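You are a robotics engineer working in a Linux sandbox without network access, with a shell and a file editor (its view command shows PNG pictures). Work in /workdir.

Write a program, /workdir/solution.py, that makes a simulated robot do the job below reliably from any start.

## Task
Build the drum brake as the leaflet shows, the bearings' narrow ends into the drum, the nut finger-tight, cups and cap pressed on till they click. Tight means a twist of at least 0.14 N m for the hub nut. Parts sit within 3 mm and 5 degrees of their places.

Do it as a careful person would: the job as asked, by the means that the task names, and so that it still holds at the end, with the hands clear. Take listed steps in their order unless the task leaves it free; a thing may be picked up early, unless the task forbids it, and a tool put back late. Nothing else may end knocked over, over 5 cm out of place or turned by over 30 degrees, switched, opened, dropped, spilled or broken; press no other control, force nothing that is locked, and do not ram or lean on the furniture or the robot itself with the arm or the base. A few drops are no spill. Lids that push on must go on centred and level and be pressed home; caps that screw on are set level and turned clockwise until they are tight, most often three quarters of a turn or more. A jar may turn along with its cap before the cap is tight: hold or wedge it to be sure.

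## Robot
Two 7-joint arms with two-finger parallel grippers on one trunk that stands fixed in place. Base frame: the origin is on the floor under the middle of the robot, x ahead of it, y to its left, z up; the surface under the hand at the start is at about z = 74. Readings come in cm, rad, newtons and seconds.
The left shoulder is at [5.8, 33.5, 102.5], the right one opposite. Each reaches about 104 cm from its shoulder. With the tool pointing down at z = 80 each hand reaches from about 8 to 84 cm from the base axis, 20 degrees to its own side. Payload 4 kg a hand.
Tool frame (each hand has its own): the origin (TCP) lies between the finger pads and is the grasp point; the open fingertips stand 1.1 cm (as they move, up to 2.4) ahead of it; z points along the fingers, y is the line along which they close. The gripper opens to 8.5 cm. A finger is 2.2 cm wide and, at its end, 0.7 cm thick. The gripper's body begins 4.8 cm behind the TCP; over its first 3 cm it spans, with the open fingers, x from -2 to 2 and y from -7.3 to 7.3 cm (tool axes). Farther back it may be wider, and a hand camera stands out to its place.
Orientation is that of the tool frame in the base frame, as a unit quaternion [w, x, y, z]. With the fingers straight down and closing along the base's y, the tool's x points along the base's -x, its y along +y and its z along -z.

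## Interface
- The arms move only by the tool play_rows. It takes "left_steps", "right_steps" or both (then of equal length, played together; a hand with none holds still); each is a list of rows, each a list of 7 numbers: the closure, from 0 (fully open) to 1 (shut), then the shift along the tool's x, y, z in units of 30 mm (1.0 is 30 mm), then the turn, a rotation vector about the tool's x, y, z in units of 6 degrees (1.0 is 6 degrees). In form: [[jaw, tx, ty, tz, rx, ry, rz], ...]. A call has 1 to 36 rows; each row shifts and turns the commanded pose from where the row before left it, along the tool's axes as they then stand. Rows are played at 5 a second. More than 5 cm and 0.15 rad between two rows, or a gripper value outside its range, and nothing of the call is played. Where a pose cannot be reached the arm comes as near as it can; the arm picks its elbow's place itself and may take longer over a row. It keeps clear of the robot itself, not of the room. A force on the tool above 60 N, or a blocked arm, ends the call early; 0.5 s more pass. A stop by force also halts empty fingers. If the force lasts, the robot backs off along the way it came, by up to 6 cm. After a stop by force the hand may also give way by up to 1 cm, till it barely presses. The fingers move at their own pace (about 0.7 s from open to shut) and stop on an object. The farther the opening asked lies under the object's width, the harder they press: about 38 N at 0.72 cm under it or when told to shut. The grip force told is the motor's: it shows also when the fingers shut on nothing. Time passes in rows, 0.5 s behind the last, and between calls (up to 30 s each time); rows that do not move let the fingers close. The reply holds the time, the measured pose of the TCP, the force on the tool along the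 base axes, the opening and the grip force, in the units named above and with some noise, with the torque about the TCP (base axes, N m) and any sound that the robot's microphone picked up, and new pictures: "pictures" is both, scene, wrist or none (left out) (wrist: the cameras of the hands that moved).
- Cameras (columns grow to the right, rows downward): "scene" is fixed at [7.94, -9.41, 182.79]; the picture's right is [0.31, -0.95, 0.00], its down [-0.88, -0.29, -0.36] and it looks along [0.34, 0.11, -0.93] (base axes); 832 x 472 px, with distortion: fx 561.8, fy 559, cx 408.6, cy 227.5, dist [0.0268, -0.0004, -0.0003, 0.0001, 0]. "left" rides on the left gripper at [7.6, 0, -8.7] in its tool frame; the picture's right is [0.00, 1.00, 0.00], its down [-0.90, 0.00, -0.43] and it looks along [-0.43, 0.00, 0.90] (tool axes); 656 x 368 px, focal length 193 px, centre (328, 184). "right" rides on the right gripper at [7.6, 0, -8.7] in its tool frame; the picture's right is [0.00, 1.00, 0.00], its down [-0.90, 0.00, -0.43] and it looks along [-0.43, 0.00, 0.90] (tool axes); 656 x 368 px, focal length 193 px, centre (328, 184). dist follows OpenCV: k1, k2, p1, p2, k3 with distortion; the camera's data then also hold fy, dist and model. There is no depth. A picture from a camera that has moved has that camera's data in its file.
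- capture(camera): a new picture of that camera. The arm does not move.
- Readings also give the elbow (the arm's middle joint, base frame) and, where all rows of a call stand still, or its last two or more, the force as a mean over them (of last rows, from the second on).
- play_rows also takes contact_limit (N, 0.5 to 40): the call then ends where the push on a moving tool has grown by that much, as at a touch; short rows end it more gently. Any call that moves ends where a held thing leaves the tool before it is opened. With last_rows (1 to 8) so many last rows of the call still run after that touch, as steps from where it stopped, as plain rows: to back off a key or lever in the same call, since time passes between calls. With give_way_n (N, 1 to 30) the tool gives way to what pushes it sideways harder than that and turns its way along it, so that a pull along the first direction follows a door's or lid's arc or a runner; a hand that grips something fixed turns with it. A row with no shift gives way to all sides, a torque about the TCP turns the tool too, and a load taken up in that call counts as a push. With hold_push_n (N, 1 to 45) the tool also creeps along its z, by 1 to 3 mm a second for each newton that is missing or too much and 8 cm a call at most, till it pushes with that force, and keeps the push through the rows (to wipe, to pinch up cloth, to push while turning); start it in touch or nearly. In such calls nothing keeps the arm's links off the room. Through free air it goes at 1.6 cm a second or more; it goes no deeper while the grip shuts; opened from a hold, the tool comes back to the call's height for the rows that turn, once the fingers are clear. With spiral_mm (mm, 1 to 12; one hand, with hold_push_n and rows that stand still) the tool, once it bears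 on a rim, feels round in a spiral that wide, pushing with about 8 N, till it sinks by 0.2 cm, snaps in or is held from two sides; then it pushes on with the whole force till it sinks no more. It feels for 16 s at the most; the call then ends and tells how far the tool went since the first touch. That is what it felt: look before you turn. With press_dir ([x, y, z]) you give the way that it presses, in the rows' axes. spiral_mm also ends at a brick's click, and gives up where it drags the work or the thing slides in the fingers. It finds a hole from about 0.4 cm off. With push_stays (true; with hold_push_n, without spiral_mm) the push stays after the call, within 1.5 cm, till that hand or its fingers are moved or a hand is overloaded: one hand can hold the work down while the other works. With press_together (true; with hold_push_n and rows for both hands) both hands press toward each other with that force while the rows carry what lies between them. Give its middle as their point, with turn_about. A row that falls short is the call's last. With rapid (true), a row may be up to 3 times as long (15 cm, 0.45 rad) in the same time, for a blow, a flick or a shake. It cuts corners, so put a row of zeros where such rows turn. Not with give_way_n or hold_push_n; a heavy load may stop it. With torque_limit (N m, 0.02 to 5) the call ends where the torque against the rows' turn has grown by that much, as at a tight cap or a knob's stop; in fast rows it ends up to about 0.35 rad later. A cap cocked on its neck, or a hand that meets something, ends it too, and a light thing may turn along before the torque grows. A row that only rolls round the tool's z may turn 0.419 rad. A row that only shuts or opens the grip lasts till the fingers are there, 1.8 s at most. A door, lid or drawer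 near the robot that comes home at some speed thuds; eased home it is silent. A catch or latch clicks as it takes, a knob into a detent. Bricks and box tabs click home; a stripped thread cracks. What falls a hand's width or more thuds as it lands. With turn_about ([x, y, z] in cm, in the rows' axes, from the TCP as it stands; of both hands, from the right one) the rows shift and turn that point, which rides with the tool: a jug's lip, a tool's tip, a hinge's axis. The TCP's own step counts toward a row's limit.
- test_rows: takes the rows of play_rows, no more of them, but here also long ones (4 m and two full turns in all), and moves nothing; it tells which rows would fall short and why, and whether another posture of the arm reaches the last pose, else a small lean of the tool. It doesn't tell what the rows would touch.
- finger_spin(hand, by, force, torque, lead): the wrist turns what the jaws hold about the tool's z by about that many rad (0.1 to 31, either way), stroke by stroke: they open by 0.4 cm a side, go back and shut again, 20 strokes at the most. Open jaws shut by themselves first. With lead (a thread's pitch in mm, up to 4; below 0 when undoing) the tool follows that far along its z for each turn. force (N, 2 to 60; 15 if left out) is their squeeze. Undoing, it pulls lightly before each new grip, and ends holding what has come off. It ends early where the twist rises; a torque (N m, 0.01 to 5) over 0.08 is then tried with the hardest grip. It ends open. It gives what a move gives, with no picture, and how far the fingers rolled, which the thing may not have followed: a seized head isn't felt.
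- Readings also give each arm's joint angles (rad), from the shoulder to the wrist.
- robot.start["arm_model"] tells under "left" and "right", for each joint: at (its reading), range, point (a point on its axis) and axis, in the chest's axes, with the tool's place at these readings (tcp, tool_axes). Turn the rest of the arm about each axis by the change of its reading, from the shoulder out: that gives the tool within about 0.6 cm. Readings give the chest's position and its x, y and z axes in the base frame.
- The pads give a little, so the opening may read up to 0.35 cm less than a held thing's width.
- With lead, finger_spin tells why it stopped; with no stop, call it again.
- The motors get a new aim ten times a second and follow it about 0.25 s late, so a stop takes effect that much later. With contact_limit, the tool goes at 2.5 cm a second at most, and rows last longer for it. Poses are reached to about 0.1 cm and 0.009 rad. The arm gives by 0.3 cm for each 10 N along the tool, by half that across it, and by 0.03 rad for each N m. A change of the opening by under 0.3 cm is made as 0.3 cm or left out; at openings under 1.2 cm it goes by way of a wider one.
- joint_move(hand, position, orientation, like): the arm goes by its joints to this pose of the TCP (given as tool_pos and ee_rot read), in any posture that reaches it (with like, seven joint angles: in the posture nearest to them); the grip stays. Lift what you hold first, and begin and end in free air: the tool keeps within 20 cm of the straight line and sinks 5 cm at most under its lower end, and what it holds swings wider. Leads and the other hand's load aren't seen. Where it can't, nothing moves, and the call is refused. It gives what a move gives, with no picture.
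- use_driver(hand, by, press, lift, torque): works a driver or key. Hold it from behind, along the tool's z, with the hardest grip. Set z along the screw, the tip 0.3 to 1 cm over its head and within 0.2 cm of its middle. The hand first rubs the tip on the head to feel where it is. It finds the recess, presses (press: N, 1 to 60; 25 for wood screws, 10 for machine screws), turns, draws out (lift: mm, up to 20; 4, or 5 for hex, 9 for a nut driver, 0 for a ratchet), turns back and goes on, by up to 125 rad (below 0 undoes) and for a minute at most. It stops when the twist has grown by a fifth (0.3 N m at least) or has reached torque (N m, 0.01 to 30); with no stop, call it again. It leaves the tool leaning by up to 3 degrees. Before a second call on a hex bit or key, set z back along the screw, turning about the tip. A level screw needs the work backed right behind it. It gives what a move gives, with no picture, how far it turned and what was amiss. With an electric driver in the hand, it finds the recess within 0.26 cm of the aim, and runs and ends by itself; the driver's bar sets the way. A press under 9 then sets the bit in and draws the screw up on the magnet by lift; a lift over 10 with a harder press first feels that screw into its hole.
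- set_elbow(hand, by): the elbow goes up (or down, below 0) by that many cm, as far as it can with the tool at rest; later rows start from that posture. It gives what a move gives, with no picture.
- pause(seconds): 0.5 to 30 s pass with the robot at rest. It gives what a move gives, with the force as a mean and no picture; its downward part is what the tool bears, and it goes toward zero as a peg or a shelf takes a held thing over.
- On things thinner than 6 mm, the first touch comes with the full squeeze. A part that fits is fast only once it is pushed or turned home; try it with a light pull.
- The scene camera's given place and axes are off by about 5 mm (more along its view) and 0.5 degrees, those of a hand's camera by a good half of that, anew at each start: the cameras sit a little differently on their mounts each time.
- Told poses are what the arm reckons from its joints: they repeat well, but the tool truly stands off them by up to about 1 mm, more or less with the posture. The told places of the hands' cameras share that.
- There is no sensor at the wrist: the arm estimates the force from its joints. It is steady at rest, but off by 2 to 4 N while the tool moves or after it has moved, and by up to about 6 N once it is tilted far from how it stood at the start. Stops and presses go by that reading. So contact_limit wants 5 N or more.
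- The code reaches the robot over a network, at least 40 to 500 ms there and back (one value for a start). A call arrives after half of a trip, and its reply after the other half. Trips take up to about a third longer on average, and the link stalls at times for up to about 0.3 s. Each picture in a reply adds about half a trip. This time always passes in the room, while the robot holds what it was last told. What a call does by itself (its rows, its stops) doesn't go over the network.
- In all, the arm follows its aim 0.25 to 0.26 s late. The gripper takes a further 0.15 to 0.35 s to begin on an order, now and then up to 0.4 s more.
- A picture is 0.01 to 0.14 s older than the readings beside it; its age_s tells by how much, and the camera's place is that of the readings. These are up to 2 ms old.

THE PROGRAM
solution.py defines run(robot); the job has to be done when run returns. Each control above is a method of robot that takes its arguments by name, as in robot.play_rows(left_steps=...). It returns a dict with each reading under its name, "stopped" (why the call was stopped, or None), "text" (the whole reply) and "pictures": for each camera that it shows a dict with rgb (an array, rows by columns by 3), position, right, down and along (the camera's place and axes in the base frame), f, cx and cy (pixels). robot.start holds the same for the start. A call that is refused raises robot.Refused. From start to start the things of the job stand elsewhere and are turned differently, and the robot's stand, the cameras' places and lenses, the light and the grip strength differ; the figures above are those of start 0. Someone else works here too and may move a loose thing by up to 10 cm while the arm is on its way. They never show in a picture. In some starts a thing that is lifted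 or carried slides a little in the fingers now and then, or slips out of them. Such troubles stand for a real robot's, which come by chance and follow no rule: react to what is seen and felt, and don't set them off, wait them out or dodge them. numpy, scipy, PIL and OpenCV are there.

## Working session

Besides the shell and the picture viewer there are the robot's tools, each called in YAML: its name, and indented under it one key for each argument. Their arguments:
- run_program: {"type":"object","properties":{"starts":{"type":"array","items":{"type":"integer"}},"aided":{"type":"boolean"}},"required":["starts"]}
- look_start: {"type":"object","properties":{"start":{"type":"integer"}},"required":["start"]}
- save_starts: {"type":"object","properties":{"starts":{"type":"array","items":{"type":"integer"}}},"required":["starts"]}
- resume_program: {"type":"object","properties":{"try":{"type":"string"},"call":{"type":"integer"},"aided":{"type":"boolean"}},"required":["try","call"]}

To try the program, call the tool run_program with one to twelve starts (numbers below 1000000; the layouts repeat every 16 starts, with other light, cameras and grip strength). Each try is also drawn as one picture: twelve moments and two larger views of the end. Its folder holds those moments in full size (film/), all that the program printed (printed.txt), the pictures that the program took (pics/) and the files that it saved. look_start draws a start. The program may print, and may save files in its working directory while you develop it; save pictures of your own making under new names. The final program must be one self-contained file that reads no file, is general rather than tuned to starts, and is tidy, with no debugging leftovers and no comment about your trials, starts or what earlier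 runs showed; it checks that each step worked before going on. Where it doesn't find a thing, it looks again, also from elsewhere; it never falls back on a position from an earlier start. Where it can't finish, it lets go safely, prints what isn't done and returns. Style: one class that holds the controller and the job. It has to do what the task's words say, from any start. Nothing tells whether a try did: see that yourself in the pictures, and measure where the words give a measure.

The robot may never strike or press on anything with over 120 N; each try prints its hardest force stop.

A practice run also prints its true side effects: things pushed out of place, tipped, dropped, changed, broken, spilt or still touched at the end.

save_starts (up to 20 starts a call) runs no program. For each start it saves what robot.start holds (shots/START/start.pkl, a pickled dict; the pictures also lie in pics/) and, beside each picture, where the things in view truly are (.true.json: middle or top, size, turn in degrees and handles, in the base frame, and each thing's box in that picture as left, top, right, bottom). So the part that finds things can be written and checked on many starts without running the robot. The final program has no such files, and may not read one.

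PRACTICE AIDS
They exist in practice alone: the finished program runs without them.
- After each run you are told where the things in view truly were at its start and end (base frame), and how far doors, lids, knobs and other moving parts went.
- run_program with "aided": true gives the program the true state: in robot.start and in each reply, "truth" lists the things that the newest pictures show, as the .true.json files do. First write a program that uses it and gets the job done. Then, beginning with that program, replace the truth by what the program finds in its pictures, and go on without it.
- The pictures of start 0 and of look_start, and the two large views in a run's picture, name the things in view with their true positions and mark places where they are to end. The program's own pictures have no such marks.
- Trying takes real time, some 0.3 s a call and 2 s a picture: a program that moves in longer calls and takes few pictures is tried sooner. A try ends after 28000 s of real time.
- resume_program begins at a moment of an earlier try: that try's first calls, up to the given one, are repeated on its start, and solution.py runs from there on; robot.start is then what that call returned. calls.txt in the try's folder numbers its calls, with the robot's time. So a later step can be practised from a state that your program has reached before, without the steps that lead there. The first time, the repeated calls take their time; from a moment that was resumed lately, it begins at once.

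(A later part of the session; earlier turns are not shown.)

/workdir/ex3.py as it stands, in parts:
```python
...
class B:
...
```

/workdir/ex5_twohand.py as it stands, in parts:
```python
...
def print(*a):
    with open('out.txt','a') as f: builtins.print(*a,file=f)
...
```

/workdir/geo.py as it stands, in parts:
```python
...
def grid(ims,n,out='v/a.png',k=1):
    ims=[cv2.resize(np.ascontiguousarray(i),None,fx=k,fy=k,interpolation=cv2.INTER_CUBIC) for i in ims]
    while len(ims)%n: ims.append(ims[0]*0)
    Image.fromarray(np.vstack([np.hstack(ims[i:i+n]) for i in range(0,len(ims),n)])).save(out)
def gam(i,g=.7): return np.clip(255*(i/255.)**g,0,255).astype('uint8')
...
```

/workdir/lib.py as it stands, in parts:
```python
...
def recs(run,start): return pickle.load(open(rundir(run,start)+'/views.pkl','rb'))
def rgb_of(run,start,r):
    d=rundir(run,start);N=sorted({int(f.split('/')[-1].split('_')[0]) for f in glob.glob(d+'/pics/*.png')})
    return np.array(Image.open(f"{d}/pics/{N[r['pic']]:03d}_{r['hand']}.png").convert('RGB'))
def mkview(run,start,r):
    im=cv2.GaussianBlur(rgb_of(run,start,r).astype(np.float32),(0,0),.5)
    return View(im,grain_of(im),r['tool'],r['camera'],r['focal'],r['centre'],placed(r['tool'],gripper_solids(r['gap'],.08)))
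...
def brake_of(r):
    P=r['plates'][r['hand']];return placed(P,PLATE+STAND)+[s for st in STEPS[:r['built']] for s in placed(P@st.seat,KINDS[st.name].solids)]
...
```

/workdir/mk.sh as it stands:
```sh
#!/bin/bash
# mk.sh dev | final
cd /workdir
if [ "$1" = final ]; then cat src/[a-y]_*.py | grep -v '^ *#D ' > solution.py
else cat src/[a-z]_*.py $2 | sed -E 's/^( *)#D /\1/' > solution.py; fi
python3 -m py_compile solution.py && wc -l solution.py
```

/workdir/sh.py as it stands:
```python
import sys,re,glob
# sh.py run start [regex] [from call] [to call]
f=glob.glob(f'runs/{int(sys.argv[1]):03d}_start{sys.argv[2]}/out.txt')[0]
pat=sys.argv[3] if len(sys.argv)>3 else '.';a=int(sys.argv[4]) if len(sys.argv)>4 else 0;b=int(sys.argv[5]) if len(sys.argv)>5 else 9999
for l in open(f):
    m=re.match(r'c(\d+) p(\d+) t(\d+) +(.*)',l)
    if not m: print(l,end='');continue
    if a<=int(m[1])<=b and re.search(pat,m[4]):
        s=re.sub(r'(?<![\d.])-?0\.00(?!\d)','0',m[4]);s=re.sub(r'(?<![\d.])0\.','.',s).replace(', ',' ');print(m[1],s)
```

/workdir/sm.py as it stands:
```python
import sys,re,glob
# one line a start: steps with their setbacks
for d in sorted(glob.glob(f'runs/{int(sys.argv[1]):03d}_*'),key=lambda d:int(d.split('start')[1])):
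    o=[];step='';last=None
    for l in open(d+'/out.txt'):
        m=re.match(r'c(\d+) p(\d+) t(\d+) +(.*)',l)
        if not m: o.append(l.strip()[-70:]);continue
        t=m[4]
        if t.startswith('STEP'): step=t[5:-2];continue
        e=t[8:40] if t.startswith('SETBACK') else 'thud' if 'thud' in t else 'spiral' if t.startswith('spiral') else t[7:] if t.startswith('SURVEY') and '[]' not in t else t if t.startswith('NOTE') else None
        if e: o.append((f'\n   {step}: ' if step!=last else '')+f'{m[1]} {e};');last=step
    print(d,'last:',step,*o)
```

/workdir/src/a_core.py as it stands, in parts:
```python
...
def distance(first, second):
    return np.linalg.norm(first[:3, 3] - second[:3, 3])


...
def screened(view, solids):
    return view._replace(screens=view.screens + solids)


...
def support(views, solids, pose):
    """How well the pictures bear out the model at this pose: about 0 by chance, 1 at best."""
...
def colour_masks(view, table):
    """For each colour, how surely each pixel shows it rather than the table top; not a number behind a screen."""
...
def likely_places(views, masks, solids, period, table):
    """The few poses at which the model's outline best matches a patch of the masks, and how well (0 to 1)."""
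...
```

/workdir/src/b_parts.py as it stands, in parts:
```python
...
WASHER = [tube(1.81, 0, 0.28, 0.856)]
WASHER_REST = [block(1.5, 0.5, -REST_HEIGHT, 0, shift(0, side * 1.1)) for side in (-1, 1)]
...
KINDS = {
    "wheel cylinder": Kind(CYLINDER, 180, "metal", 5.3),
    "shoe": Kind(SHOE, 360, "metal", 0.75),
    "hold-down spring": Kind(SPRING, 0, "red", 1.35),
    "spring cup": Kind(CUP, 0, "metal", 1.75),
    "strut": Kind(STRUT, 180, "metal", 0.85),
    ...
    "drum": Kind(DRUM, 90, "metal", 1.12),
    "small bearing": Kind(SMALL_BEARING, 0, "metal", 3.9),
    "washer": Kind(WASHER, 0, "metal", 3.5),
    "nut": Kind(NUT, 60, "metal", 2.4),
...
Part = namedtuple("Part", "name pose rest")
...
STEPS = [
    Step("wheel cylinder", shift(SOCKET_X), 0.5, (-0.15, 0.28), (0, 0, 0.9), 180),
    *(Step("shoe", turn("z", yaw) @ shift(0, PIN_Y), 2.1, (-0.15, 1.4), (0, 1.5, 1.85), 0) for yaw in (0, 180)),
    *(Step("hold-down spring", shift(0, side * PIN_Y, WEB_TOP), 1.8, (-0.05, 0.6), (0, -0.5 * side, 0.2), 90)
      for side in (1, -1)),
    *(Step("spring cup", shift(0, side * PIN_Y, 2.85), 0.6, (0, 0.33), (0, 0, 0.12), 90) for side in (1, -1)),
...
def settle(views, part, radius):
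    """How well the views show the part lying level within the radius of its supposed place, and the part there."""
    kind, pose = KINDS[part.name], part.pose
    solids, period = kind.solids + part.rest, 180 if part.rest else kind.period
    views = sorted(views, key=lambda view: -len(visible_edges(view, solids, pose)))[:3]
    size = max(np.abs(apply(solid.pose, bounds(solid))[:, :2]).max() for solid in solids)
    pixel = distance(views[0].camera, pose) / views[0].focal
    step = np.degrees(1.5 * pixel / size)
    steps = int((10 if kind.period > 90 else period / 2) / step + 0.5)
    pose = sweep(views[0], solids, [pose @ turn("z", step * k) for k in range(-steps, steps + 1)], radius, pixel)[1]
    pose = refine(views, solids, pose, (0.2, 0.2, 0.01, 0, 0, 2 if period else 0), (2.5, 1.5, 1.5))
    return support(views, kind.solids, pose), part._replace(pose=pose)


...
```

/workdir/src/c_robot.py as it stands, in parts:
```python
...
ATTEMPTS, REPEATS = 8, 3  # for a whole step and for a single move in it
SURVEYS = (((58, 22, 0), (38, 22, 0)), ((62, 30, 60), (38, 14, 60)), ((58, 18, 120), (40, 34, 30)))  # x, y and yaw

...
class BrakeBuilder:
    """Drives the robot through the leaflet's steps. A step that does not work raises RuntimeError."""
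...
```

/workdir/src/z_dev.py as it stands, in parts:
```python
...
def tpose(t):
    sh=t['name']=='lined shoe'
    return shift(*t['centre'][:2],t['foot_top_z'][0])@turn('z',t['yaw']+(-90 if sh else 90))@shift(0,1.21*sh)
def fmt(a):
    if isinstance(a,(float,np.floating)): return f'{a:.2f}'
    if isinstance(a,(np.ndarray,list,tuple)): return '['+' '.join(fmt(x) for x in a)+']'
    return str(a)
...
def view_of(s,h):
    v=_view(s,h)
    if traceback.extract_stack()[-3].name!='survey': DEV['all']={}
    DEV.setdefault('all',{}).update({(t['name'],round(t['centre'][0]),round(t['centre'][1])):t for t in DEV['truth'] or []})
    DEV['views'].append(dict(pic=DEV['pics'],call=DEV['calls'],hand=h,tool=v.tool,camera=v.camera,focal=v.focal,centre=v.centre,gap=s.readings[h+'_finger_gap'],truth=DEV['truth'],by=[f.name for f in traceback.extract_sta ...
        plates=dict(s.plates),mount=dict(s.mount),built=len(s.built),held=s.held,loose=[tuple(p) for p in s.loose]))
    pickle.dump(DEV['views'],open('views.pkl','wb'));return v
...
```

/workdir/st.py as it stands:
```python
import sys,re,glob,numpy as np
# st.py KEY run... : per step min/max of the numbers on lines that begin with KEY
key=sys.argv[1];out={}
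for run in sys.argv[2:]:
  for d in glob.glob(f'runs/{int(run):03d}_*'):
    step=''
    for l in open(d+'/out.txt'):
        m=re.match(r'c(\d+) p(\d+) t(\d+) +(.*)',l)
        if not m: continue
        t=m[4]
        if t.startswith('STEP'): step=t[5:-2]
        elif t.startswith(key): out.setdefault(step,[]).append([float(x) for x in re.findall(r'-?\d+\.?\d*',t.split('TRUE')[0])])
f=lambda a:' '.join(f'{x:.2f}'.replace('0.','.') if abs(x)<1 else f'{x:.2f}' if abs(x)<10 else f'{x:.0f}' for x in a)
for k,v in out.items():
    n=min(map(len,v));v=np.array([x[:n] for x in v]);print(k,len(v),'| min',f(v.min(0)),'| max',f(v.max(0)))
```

```bash
cd /workdir && cat > t6.py <<'E'
from lib import *
for run,n in [(17,k) for k in(0,1,4,5,6,7,8,9)]:
    R=[r for r in recs(run,n) if r['by'][-2]=='survey' or r['by'][-1]=='survey']
    for i in (0,len(R)-4)[:1+(n==4)]:
        rs=R[i:i+4];V=[screened(mkview(run,n,r),brake_of(r)) for r in rs];table=rs[-1]['plates'][rs[-1]['hand']][2,3]-5
        T=[t for r in rs for t in r['truth']];masks=[colour_masks(v,table)['metal'] for v in V];o=[]
        for rest,h in([],0),(WASHER_REST,1.2):
            for m,p in likely_places(V,masks,WASHER,0,table+h):
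                s,p=settle(V,Part('washer',p,rest),.8);t=min(T,key=lambda t:distance(tpose(t),p.pose))
                if s>.3 or 'washer' in t['name']: o.append(f"h{h} {t['name'][:8]} d{distance(tpose(t),p.pose):.1f} m{m:.2f} s{s:.2f}")
        print(n,o)
E
python3 t6.py
```

```text
0 ['h0 small be d0.2 m0.76 s0.54', 'h0 large be d0.5 m0.69 s0.41', 'h0 hub nut d0.4 m0.67 s0.50', 'h0 washer r d0.7 m0.66 s0.55', 'h1.2 thrust w d0.2 m0.86 s0.87', 'h1.2 small be d1.3 m0.85 s0.59', 'h1.2 large be d1.3 m0.76 s0.62', 'h1.2 hub nut d1.3 m0.60 s0.40']
1 ['h0 small be d0.1 m0.92 s0.76', 'h0 washer r d0.7 m0.69 s0.62', 'h0 large be d0.6 m0.59 s0.41', 'h1.2 small be d1.2 m0.96 s0.85', 'h1.2 thrust w d0.1 m0.86 s0.79', 'h1.2 large be d1.2 m0.74 s0.63']
4 ['h0 small be d0.5 m0.90 s0.68', 'h0 washer r d1.0 m0.65 s0.55', 'h0 large be d0.7 m0.58 s0.45', 'h1.2 small be d1.2 m0.97 s0.82', 'h1.2 thrust w d0.2 m0.90 s0.86', 'h1.2 large be d1.2 m0.78 s0.61']
4 ['h0 thrust w d0.1 m0.95 s0.90', 'h0 washer r d0.7 m0.57 s0.31', 'h0 hub nut d0.8 m0.56 s0.52', 'h1.2 thrust w d1.2 m0.68 s0.56', 'h1.2 hub nut d1.3 m0.58 s0.47', 'h1.2 washer r d1.2 m0.51 s0.30']
5 ['h0 small be d0.2 m0.81 s0.67', 'h0 washer r d1.0 m0.62 s0.60', 'h1.2 small be d1.3 m0.95 s0.84', 'h1.2 large be d1.3 m0.79 s0.68', 'h1.2 thrust w d0.1 m0.78 s0.80']
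6 ['h0 small be d0.2 m0.86 s0.54', 'h0 hub nut d0.5 m0.68 s0.47', 'h0 washer r d0.9 m0.63 s0.58', 'h0 large be d0.6 m0.57 s0.40', 'h1.2 small be d1.2 m0.94 s0.74', 'h1.2 thrust w d0.1 m0.89 s0.81', 'h1.2 large be d1.2 m0.83 s0.64', 'h1.2 hub nut d1.2 m0.60 s0.42']
7 ['h0 small be d0.2 m0.89 s0.80', 'h0 hub nut d0.5 m0.80 s0.41', 'h0 washer r d1.1 m0.60 s0.51', 'h0 large be d0.7 m0.54 s0.42', 'h1.2 small be d1.1 m0.95 s0.88', 'h1.2 thrust w d0.1 m0.87 s0.83', 'h1.2 hub nut d1.3 m0.73 s0.41', 'h1.2 large be d1.1 m0.71 s0.56']
8 ['h0 small be d0.2 m0.86 s0.58', 'h0 large be d0.6 m0.63 s0.38', 'h0 washer r d1.0 m0.58 s0.50', 'h0 hub nut d0.5 m0.51 s0.45', 'h1.2 small be d1.2 m0.92 s0.78', 'h1.2 thrust w d0.0 m0.86 s0.83', 'h1.2 large be d1.2 m0.81 s0.65', 'h1.2 hub nut d1.2 m0.69 s0.45']
9 ['h0 small be d0.2 m0.90 s0.82', 'h0 washer r d0.8 m0.67 s0.61', 'h0 hub nut d0.6 m0.64 s0.37', 'h0 large be d0.2 m0.59 s0.37', 'h1.2 small be d1.3 m0.95 s0.87', 'h1.2 thrust w d0.1 m0.86 s0.74', 'h1.2 large be d1.3 m0.81 s0.70', 'h1.2 hub nut d1.4 m0.74 s0.36']
```

```bash
cd /workdir && python3 - <<'E'
b=open('src/b_parts.py').read()
b=b.replace("    return support(views, kind.solids, pose), part._replace(pose=pose)","    return min(support(views, model, pose) for model in (solids, kind.solids)), part._replace(pose=pose)")
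b=b.replace('"metal", 3.9)','"metal", 3.85)').replace('"metal", 3.5)','"metal", 3.45)')
open('src/b_parts.py','w').write(b)
E
cat > t6.py <<'E'
from lib import *
for run,n in [(17,k) for k in(0,1,4,5,6,7,8,9)]:
    R=[r for r in recs(run,n) if r['by'][-2]=='survey' or r['by'][-1]=='survey']
    for i in (0,len(R)-4)[:1+(n==4)]:
        rs=R[i:i+4];V=[screened(mkview(run,n,r),brake_of(r)) for r in rs];table=rs[-1]['plates'][rs[-1]['hand']][2,3]-5
        T=[t for r in rs for t in r['truth']];masks=[colour_masks(v,table)['metal'] for v in V];o=[]
        for nm,rest,h in('washer',[],0),('washer',WASHER_REST,1.2),('small bearing',[],0):
            o.append(f'| {nm[:2]}{h}:')
            for m,p in likely_places(V,masks,KINDS[nm].solids,0,table+h):
                s,p=settle(V,Part(nm,p,rest),.8);t=min(T,key=lambda t:distance(tpose(t),p.pose))
                if 'washer' in t['name'] or 'small' in t['name']: o.append(f"{t['name'][:2]} {m*s*s:.2f} "+fmt([support([v],KINDS[nm].solids+rest,p.pose) for v in V[:2]]))
        print(n,*o)
E
python3 t6.py
```

```text
0 | wa0: sm 0.22 [0.39 0.71] wa 0.20 [0.12 0.84] | wa1.2: th 0.44 [0.67 0.68] sm 0.17 [0.31 0.55] | sm0: sm 0.42 [0.59 0.74] wa 0.32 [0.39 0.71]
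1 | wa0: sm 0.53 [0.00 0.76] wa 0.27 [0.87 0.30] | wa1.2: sm 0.40 [0.00 0.67] th 0.35 [0.77 0.31] | sm0: sm 0.59 [0.00 0.78] wa 0.26 [0.79 0.31]
4 | wa0: sm 0.41 [0.00 0.83] wa 0.19 [0.83 0.17] | wa1.2: sm 0.32 [0.00 0.65] th 0.43 [0.74 0.58] | sm0: sm 0.46 [0.00 0.74] wa 0.34 [0.72 0.45]
4 | wa0: th 0.78 [0.88 0.82] wa 0.05 [0.34 0.24] | wa1.2: th 0.12 [0.69 0.12] wa 0.05 [0.39 0.38] | sm0: th 0.29 [0.58 0.60] wa 0.04 [0.36 0.14]
5 | wa0: sm 0.37 [0.00 0.87] wa 0.22 [0.82 0.06] | wa1.2: sm 0.40 [0.00 0.72] th 0.27 [0.64 0.35] | sm0: sm 0.53 [0.00 0.84] wa 0.35 [0.74 0.33]
6 | wa0: sm 0.26 [0.00 0.70] wa 0.21 [0.86 0.18] | wa1.2: sm 0.28 [0.00 0.60] th 0.43 [0.78 0.55] | sm0: sm 0.58 [0.00 0.77] wa 0.39 [0.72 0.51]
7 | wa0: sm 0.57 [0.00 0.80] wa 0.15 [0.10 0.81] | wa1.2: sm 0.42 [0.00 0.67] th 0.29 [0.48 0.60] | sm0: sm 0.57 [0.00 0.77] wa 0.25 [0.30 0.68]
8 | wa0: sm 0.30 [0.00 0.81] wa 0.15 [0.12 0.81] | wa1.2: sm 0.32 [0.00 0.67] th 0.30 [0.50 0.62] | sm0: sm 0.60 [0.00 0.79] wa 0.30 [0.41 0.69]
9 | wa0: sm 0.60 [0.00 0.82] wa 0.25 [0.87 0.00] | wa1.2: sm 0.42 [0.00 0.67] th 0.36 [0.76 0.00] | sm0: sm 0.60 [0.00 0.79] wa 0.35 [0.78 0.00]
```

```bash
cd /workdir && python3 - <<'E'
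c=open('src/c_robot.py').read()
i=c.index('SURVEYS = ');j=c.index('\n',i)
c=c[:i]+'''
# The x, y and yaw from which the left hand searches the table, round by round. The right hand's are the mirror image.
SURVEYS = [
    [(58, 22, 0), (38, 14, 0), (38, 36, 0)],
    [(62, 30, 60), (40, 10, 30), (42, 38, 45)],
    [(58, 18, 120), (40, 18, 90), (46, 32, 0)]]'''+c[j:]
open('src/c_robot.py','w').write(c)
E
./mk.sh dev
```

```text
1292 solution.py
```

run_program:
  starts: [0,4,5,7,9,11]
  aided: true

```text
start 0: the program ran to its end; ended at 95 s after 40 calls; force stops 0; side effects: none; picture: runs/019_start0/film.png
truly, at the start (base frame, cm): wheel cylinder middle [39.5, -9.4, 75.8], turned -76.0 degrees; lined shoe middle [54.0, 18.6, 75.5], turned 86.0 degrees; hold-down spring middle [39.8, 8.1, 74.5], turned -81.0 degrees; lined shoe middle [51.7, 31.3, 75.5], turned 73.0 degrees; hold-down spring middle [34.3, 6.8, 74.5], turned -65.0 degrees; adjuster strut middle [32.0, 27.8, 74.8], turned -109.0 degrees; return spring middle [39.4, 19.0, 74.6], turned -86.0 degrees; large bearing middle [33.4, -22.0, 74.7], turned -86.0 degrees; hub drum middle [55.9, -21.2, 77.3], turned -87.0 degrees; small bearing middle [40.6, -24.5, 74.6], turned -88.0 degrees; thrust washer middle [41.4, -38.0, 75.3], turned -117.0 degrees; spring cup middle [43.0, -2.0, 74.4], turned -60.0 degrees; spring cup middle [39.9, -15.6, 74.4], turned -88.0 degrees; hub nut middle [34.8, -32.0, 74.6], turned -75.0 degrees; grease cap middle [52.3, -41.2, 75.9], turned -101.0 degrees; washer rest middle [41.4, -38.0, 74.6], turned -117.0 degrees
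truly, at the end (base frame, cm): wheel cylinder middle [39.5, -9.4, 75.8], turned -76.0 degrees; lined shoe middle [54.0, 18.6, 75.5], turned 86.0 degrees; hold-down spring middle [39.8, 8.1, 74.5], turned -81.0 degrees; lined shoe middle [51.7, 31.3, 75.5], turned 73.0 degrees; hold-down spring middle [34.3, 6.8, 74.5], turned -65.0 degrees; adjuster strut middle [32.0, 27.8, 74.8], turned -109.0 degrees; return spring middle [39.4, 19.0, 74.6], turned -86.0 degrees; large bearing middle [33.4, -22.0, 74.7], turned -86.0 degrees; hub drum middle [55.9, -21.2, 77.3], turned -87.0 degrees; small bearing middle [40.6, -24.5, 74.6], turned -88.0 degrees; thrust washer middle [41.4, -38.0, 75.3], turned -117.0 degrees; spring cup middle [43.0, -2.0, 74.4], turned -60.0 degrees; spring cup middle [39.9, -15.6, 74.4], turned -88.0 degrees; hub nut middle [34.8, -32.0, 74.6], turned -75.0 degrees; grease cap middle [52.3, -41.2, 75.9], turned -101.0 degrees; washer rest middle [41.4, -38.0, 74.6], turned -117.0 degrees
                  ~~~~~~~~~^^
  File "solution.py", line 791, in look
    return self.view_of(self.hand)
           ~~~~~~~~~~~~^^^^^^^^^^^
  File "solution.py", line 1282, in view_of
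    pickle.dump(DEV['views'],open('views.pkl','wb'));return v
    ~~~~~~~~~~~^^^^^^^^^^^^^^^^^^^^^^^^^^^^^^^^^^^^^
_pickle.PicklingError: Can't pickle <class '<run_path>.Solid'>: import of module '<run_path>' failed

start 4: the program ran to its end; ended at 111 s after 40 calls; force stops 0; side effects: none; picture: runs/019_start4/film.png
truly, at the start (base frame, cm): wheel cylinder middle [37.1, -10.3, 75.8], turned -93.0 degrees; lined shoe middle [51.8, 18.6, 75.5], turned 102.0 degrees; hold-down spring middle [38.0, 2.5, 74.5], turned -75.0 degrees; lined shoe middle [59.5, 32.7, 75.5], turned 90.0 degrees; hold-down spring middle [41.0, 8.7, 74.5], turned -112.0 degrees; adjuster strut middle [34.0, 23.6, 74.8], turned -72.0 degrees; return spring middle [39.9, 26.2, 74.6], turned -98.0 degrees; large bearing middle [37.8, -20.2, 74.7], turned -104.0 degrees; hub drum middle [57.3, -16.7, 77.3], turned -77.0 degrees; small bearing middle [38.2, -27.7, 74.6], turned -117.0 degrees; thrust washer middle [45.8, -37.9, 75.3], turned -123.0 degrees; spring cup middle [39.1, -1.6, 74.4], turned -105.0 degrees; spring cup middle [33.0, -2.7, 74.4], turned -103.0 degrees; hub nut middle [45.7, -31.6, 74.6], turned -70.0 degrees; grease cap middle [64.2, -37.5, 75.9], turned -94.0 degrees; washer rest middle [45.8, -37.9, 74.6], turned -123.0 degrees
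truly, at the end (base frame, cm): wheel cylinder middle [37.1, -10.3, 75.8], turned -93.0 degrees; lined shoe middle [51.8, 18.6, 75.5], turned 102.0 degrees; hold-down spring middle [38.0, 2.5, 74.5], turned -75.0 degrees; lined shoe middle [59.5, 32.7, 75.5], turned 90.0 degrees; hold-down spring middle [41.0, 8.7, 74.5], turned -112.0 degrees; adjuster strut middle [34.0, 23.6, 74.8], turned -72.0 degrees; return spring middle [39.9, 26.2, 74.6], turned -98.0 degrees; large bearing middle [37.8, -20.2, 74.7], turned -104.0 degrees; hub drum middle [57.3, -16.7, 77.3], turned -77.0 degrees; small bearing middle [38.2, -27.7, 74.6], turned -117.0 degrees; thrust washer middle [45.8, -37.9, 75.3], turned -123.0 degrees; spring cup middle [39.1, -1.6, 74.4], turned -105.0 degrees; spring cup middle [33.0, -2.7, 74.4], turned -103.0 degrees; hub nut middle [45.7, -31.6, 74.6], turned -70.0 degrees; grease cap middle [64.2, -37.5, 75.9], turned -94.0 degrees; washer rest middle [45.8, -37.9, 74.6], turned -123.0 degrees
                  ~~~~~~~~~^^
  File "solution.py", line 791, in look
    return self.view_of(self.hand)
           ~~~~~~~~~~~~^^^^^^^^^^^
  File "solution.py", line 1282, in view_of
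    pickle.dump(DEV['views'],open('views.pkl','wb'));return v
    ~~~~~~~~~~~^^^^^^^^^^^^^^^^^^^^^^^^^^^^^^^^^^^^^
_pickle.PicklingError: Can't pickle <class '<run_path>.Solid'>: import of module '<run_path>' failed

start 5: the program ran to its end; ended at 93 s after 40 calls; force stops 0; side effects: none; picture: runs/019_start5/film.png
truly, at the start (base frame, cm): wheel cylinder middle [42.4, -19.0, 75.8], turned -128.0 degrees; lined shoe middle [54.2, 19.4, 75.5], turned 80.0 degrees; hold-down spring middle [38.5, 11.4, 74.5], turned -108.0 degrees; lined shoe middle [68.4, 31.7, 75.5], turned 67.0 degrees; hold-down spring middle [43.6, -2.2, 74.5], turned -71.0 degrees; adjuster strut middle [34.1, 31.6, 74.8], turned -70.0 degrees; return spring middle [52.0, 33.6, 74.6], turned -56.0 degrees; large bearing middle [44.4, -29.8, 74.7], turned -87.0 degrees; hub drum middle [58.9, -18.4, 77.3], turned -91.0 degrees; small bearing middle [35.2, -25.1, 74.6], turned -74.0 degrees; thrust washer middle [56.2, -44.0, 75.3], turned -118.0 degrees; spring cup middle [31.9, -0.6, 74.4], turned -107.0 degrees; spring cup middle [38.1, 6.1, 74.4], turned -56.0 degrees; hub nut middle [45.2, -39.1, 74.6], turned -83.0 degrees; grease cap middle [54.5, -36.4, 75.9], turned -110.0 degrees
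truly, at the end (base frame, cm): wheel cylinder middle [42.4, -19.0, 75.8], turned -128.0 degrees; lined shoe middle [54.2, 19.4, 75.5], turned 80.0 degrees; hold-down spring middle [38.5, 11.4, 74.5], turned -108.0 degrees; lined shoe middle [68.4, 31.7, 75.5], turned 67.0 degrees; hold-down spring middle [43.6, -2.2, 74.5], turned -71.0 degrees; adjuster strut middle [34.1, 31.6, 74.8], turned -70.0 degrees; return spring middle [52.0, 33.6, 74.6], turned -56.0 degrees; large bearing middle [44.4, -29.8, 74.7], turned -87.0 degrees; hub drum middle [58.9, -18.4, 77.3], turned -91.0 degrees; small bearing middle [35.2, -25.1, 74.6], turned -74.0 degrees; spring cup middle [31.9, -0.6, 74.4], turned -107.0 degrees; spring cup middle [38.1, 6.1, 74.4], turned -56.0 degrees; hub nut middle [45.2, -39.1, 74.6], turned -83.0 degrees; grease cap middle [54.5, -36.4, 75.9], turned -110.0 degrees
                  ~~~~~~~~~^^
  File "solution.py", line 791, in look
    return self.view_of(self.hand)
           ~~~~~~~~~~~~^^^^^^^^^^^
  File "solution.py", line 1282, in view_of
    pickle.dump(DEV['views'],open('views.pkl','wb'));return v
    ~~~~~~~~~~~^^^^^^^^^^^^^^^^^^^^^^^^^^^^^^^^^^^^^
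_pickle.PicklingError: Can't pickle <class '<run_path>.Solid'>: import of module '<run_path>' failed

start 7: the program ran to its end; ended at 94 s after 40 calls; force stops 0; side effects: none; picture: runs/019_start7/film.png
truly, at the start (base frame, cm): wheel cylinder middle [32.5, -12.6, 75.8], turned -122.0 degrees; lined shoe middle [56.8, 17.1, 75.5], turned 87.0 degrees; hold-down spring middle [33.6, 15.5, 74.5], turned -120.0 degrees; lined shoe middle [51.4, 28.1, 75.5], turned 80.0 degrees; hold-down spring middle [29.9, 9.7, 74.5], turned -107.0 degrees; adjuster strut middle [33.2, 31.7, 74.8], turned -63.0 degrees; return spring middle [40.6, 28.1, 74.6], turned -90.0 degrees; large bearing middle [35.1, -22.2, 74.7], turned -73.0 degrees; hub drum middle [51.5, -21.3, 77.3], turned -101.0 degrees; small bearing middle [34.1, -30.0, 74.6], turned -88.0 degrees; thrust washer middle [42.2, -39.3, 75.3], turned -113.0 degrees; spring cup middle [47.8, -7.4, 74.4], turned -106.0 degrees; spring cup middle [38.4, 0.5, 74.4], turned -127.0 degrees; hub nut middle [33.4, -39.9, 74.6], turned -85.0 degrees; grease cap middle [55.5, -39.3, 75.9], turned -85.0 degrees; washer rest middle [42.2, -39.3, 74.6], turned -113.0 degrees
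truly, at the end (base frame, cm): wheel cylinder middle [32.5, -12.6, 75.8], turned -122.0 degrees; lined shoe middle [56.8, 17.1, 75.5], turned 87.0 degrees; hold-down spring middle [33.6, 15.5, 74.5], turned -120.0 degrees; lined shoe middle [51.4, 28.1, 75.5], turned 80.0 degrees; hold-down spring middle [29.9, 9.7, 74.5], turned -107.0 degrees; adjuster strut middle [33.2, 31.7, 74.8], turned -63.0 degrees; return spring middle [40.6, 28.1, 74.6], turned -90.0 degrees; large bearing middle [35.1, -22.2, 74.7], turned -73.0 degrees; hub drum middle [51.5, -21.3, 77.3], turned -101.0 degrees; small bearing middle [34.1, -30.0, 74.6], turned -88.0 degrees; thrust washer middle [42.2, -39.3, 75.3], turned -113.0 degrees; spring cup middle [47.8, -7.4, 74.4], turned -106.0 degrees; spring cup middle [38.4, 0.5, 74.4], turned -127.0 degrees; hub nut middle [33.4, -39.9, 74.6], turned -85.0 degrees; grease cap middle [55.5, -39.3, 75.9], turned -85.0 degrees; washer rest middle [42.2, -39.3, 74.6], turned -113.0 degrees
                  ~~~~~~~~~^^
  File "solution.py", line 791, in look
    return self.view_of(self.hand)
           ~~~~~~~~~~~~^^^^^^^^^^^
  File "solution.py", line 1282, in view_of
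    pickle.dump(DEV['views'],open('views.pkl','wb'));return v
    ~~~~~~~~~~~^^^^^^^^^^^^^^^^^^^^^^^^^^^^^^^^^^^^^
_pickle.PicklingError: Can't pickle <class '<run_path>.Solid'>: import of module '<run_path>' failed

start 9: the program ran to its end; ended at 93 s after 40 calls; force stops 0; side effects: none; picture: runs/019_start9/film.png
truly, at the start (base frame, cm): wheel cylinder middle [40.1, -13.0, 75.8], turned -82.0 degrees; lined shoe middle [51.1, 18.5, 75.5], turned 75.0 degrees; hold-down spring middle [37.4, 11.5, 74.5], turned -79.0 degrees; lined shoe middle [55.5, 33.1, 75.5], turned 111.0 degrees; hold-down spring middle [38.9, 7.6, 74.5], turned -114.0 degrees; adjuster strut middle [43.6, 36.7, 74.8], turned -92.0 degrees; return spring middle [33.1, 21.8, 74.6], turned -71.0 degrees; large bearing middle [36.0, -20.1, 74.7], turned -82.0 degrees; hub drum middle [57.8, -23.2, 77.3], turned -87.0 degrees; small bearing middle [35.7, -29.3, 74.6], turned -87.0 degrees; thrust washer middle [55.4, -38.1, 75.3], turned -79.0 degrees; spring cup middle [29.8, 3.3, 74.4], turned -88.0 degrees; spring cup middle [40.4, 1.1, 74.4], turned -57.0 degrees; hub nut middle [40.0, -40.6, 74.6], turned -103.0 degrees; grease cap middle [67.5, -38.5, 75.9], turned -90.0 degrees
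truly, at the end (base frame, cm): wheel cylinder middle [40.1, -13.0, 75.8], turned -82.0 degrees; lined shoe middle [51.1, 18.5, 75.5], turned 75.0 degrees; hold-down spring middle [37.4, 11.5, 74.5], turned -79.0 degrees; lined shoe middle [55.5, 33.1, 75.5], turned 111.0 degrees; hold-down spring middle [38.9, 7.6, 74.5], turned -114.0 degrees; adjuster strut middle [43.6, 36.7, 74.8], turned -92.0 degrees; return spring middle [33.1, 21.8, 74.6], turned -71.0 degrees; large bearing middle [36.0, -20.1, 74.7], turned -82.0 degrees; hub drum middle [57.8, -23.2, 77.3], turned -87.0 degrees; small bearing middle [35.7, -29.3, 74.6], turned -87.0 degrees; thrust washer middle [55.4, -38.1, 75.3], turned -79.0 degrees; spring cup middle [29.8, 3.3, 74.4], turned -88.0 degrees; spring cup middle [40.4, 1.1, 74.4], turned -57.0 degrees; hub nut middle [40.0, -40.6, 74.6], turned -103.0 degrees; grease cap middle [67.5, -38.5, 75.9], turned -90.0 degrees; washer rest middle [55.4, -38.1, 74.6], turned -79.0 degrees
                  ~~~~~~~~~^^
  File "solution.py", line 791, in look
    return self.view_of(self.hand)
           ~~~~~~~~~~~~^^^^^^^^^^^
  File "solution.py", line 1282, in view_of
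    pickle.dump(DEV['views'],open('views.pkl','wb'));return v
    ~~~~~~~~~~~^^^^^^^^^^^^^^^^^^^^^^^^^^^^^^^^^^^^^
_pickle.PicklingError: Can't pickle <class '<run_path>.Solid'>: import of module '<run_path>' failed

start 11: the program ran to its end; ended at 103 s after 39 calls; force stops 0; side effects: none; picture: runs/019_start11/film.png
truly, at the start (base frame, cm): wheel cylinder middle [40.9, -6.1, 75.8], turned -89.0 degrees; lined shoe middle [60.8, 16.4, 75.5], turned 79.0 degrees; hold-down spring middle [40.5, 1.1, 74.5], turned -93.0 degrees; lined shoe middle [61.6, 34.0, 75.5], turned 74.0 degrees; hold-down spring middle [36.9, 8.7, 74.5], turned -75.0 degrees; adjuster strut middle [44.9, 18.6, 74.8], turned -83.0 degrees; return spring middle [33.8, 28.1, 74.6], turned -125.0 degrees; large bearing middle [33.9, -13.4, 74.7], turned -68.0 degrees; hub drum middle [52.0, -22.7, 77.3], turned -98.0 degrees; small bearing middle [37.0, -26.8, 74.6], turned -80.0 degrees; thrust washer middle [54.9, -38.1, 75.3], turned -86.0 degrees; spring cup middle [42.0, 5.8, 74.4], turned -54.0 degrees; spring cup middle [36.7, -4.1, 74.4], turned -76.0 degrees; hub nut middle [45.1, -41.0, 74.6], turned -127.0 degrees; grease cap middle [66.9, -38.7, 75.9], turned -74.0 degrees
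truly, at the end (base frame, cm): wheel cylinder middle [40.9, -6.1, 75.8], turned -89.0 degrees; lined shoe middle [60.8, 16.4, 75.5], turned 79.0 degrees; hold-down spring middle [40.5, 1.1, 74.5], turned -93.0 degrees; lined shoe middle [61.6, 34.0, 75.5], turned 74.0 degrees; hold-down spring middle [36.9, 8.7, 74.5], turned -75.0 degrees; adjuster strut middle [44.9, 18.6, 74.8], turned -83.0 degrees; return spring middle [33.8, 28.1, 74.6], turned -125.0 degrees; large bearing middle [33.9, -13.4, 74.7], turned -68.0 degrees; hub drum middle [52.0, -22.7, 77.3], turned -98.0 degrees; small bearing middle [37.0, -26.8, 74.6], turned -80.0 degrees; thrust washer middle [54.9, -38.1, 75.3], turned -86.0 degrees; spring cup middle [42.0, 5.8, 74.4], turned -54.0 degrees; spring cup middle [36.7, -4.1, 74.4], turned -76.0 degrees; hub nut middle [45.1, -41.0, 74.6], turned -127.0 degrees; grease cap middle [66.9, -38.7, 75.9], turned -74.0 degrees; washer rest middle [54.9, -38.1, 74.6], turned -86.0 degrees
                  ~~~~~~~~~^^
  File "solution.py", line 791, in look
    return self.view_of(self.hand)
           ~~~~~~~~~~~~^^^^^^^^^^^
  File "solution.py", line 1282, in view_of
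    pickle.dump(DEV['views'],open('views.pkl','wb'));return v
    ~~~~~~~~~~~^^^^^^^^^^^^^^^^^^^^^^^^^^^^^^^^^^^^^
_pickle.PicklingError: Can't pickle <class '<run_path>.Solid'>: import of module '<run_path>' failed
```

```bash
cd /workdir && sed -i "s/loose=\[tuple(p) for p in s.loose\]/loose=[(p.name,p.pose,bool(p.rest)) for p in s.loose]/" src/z_dev.py && ./mk.sh dev
```

```text
1292 solution.py
```

run_program:
  starts: [5]
  aided: true

```text
start 5: the program ran to its end; ended at 348 s after 148 calls; force stops 0; side effects: none; picture: runs/020_start5/film.png
truly, at the start (base frame, cm): wheel cylinder middle [42.4, -19.0, 75.8], turned -128.0 degrees; lined shoe middle [54.2, 19.4, 75.5], turned 80.0 degrees; hold-down spring middle [38.5, 11.4, 74.5], turned -108.0 degrees; lined shoe middle [68.4, 31.7, 75.5], turned 67.0 degrees; hold-down spring middle [43.6, -2.2, 74.5], turned -71.0 degrees; adjuster strut middle [34.1, 31.6, 74.8], turned -70.0 degrees; return spring middle [52.0, 33.6, 74.6], turned -56.0 degrees; large bearing middle [44.4, -29.8, 74.7], turned -87.0 degrees; hub drum middle [58.9, -18.4, 77.3], turned -91.0 degrees; small bearing middle [35.2, -25.1, 74.6], turned -74.0 degrees; thrust washer middle [56.2, -44.0, 75.3], turned -118.0 degrees; spring cup middle [31.9, -0.6, 74.4], turned -107.0 degrees; spring cup middle [38.1, 6.1, 74.4], turned -56.0 degrees; hub nut middle [45.2, -39.1, 74.6], turned -83.0 degrees; grease cap middle [54.5, -36.4, 75.9], turned -110.0 degrees
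truly, at the end (base frame, cm): wheel cylinder middle [47.1, -10.2, 75.8], turned -132.0 degrees; lined shoe middle [54.2, 19.4, 75.5], turned 80.0 degrees; hold-down spring middle [38.5, 11.4, 74.5], turned -108.0 degrees; lined shoe middle [68.4, 31.7, 75.5], turned 67.0 degrees; hold-down spring middle [43.6, -2.2, 74.5], turned -71.0 degrees; adjuster strut middle [34.1, 31.6, 74.8], turned -70.0 degrees; return spring middle [52.0, 33.6, 74.6], turned -56.0 degrees; large bearing middle [44.4, -29.8, 74.7], turned -87.0 degrees; hub drum middle [58.9, -18.4, 77.3], turned -91.0 degrees; small bearing middle [35.2, -25.1, 74.6], turned -74.0 degrees; thrust washer middle [56.2, -44.0, 75.3], turned -118.0 degrees; spring cup middle [31.9, -0.6, 74.4], turned -107.0 degrees; spring cup middle [38.1, 6.1, 74.4], turned -56.0 degrees; hub nut middle [45.2, -39.1, 74.6], turned -83.0 degrees; grease cap middle [54.5, -36.4, 75.9], turned -110.0 degrees; washer rest middle [56.2, -44.0, 74.6], turned -118.0 degrees
Stopped: no hand can get at it. Not fitted: wheel cylinder, shoe, shoe, hold-down spring, hold-down spring, spring cup, spring cup, strut, return spring, large bearing, drum, small bearing, washer, nut, cap
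```

```bash
cd /workdir && python3 sm.py 20
```

```text
runs/020_start5 last: setup 
   wheel cylinder: 40 it is no longer where it was; 55 no hand can get at it; 70 no hand can get at it; 85 no hand can get at it; 100 no hand can get at it; 115 no hand can get at it; 130 no hand can get at it; 145 no hand can get at it;
```

```bash
cd /workdir && python3 sh.py 20 5 . 30 72; cat >> lib.py <<'E'
def builder(run,n,r):
    class Rb: pass
    rb=Rb();rb.start=pickle.load(open(f'shots/{n%16}/start.pkl','rb'));B=BrakeBuilder(rb)
    B.plates=r['plates'];B.mount=r['mount'];B.built=STEPS[:r['built']];B.hand=r['hand'];B.loose=[Part(a,b,WASHER_REST if c else []) for a,b,c in r['loose']];return B
E
python3 - <<'E'
from lib import *
R=[r for r in recs(20,5) if 40<r['call']<=55]
grid([gam(rgb_of(20,5,r)) for r in R],2)
E
```

```text
37 SURVEY missing []
37 grasp right .08 yaw -36.66 lean 0
40 inspect 1.00 .03 236 moved [.12 -.31 8.93] TRUE [47.1 -10.2] foot 74.0 yaw -132.0 tilt 0 [42.55 -18.62 152.27]
40 SETBACK it is no longer where it was
40 STEP wheel cylinder 1
55 SURVEY missing []
55 grasp right 114.04 yaw -41.35 lean 0
55 SETBACK no hand can get at it
55 STEP wheel cylinder 2
70 SURVEY missing []
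70 grasp right 114.41 yaw -40.97 lean 0
70 SETBACK no hand can get at it
70 STEP wheel cylinder 3
```

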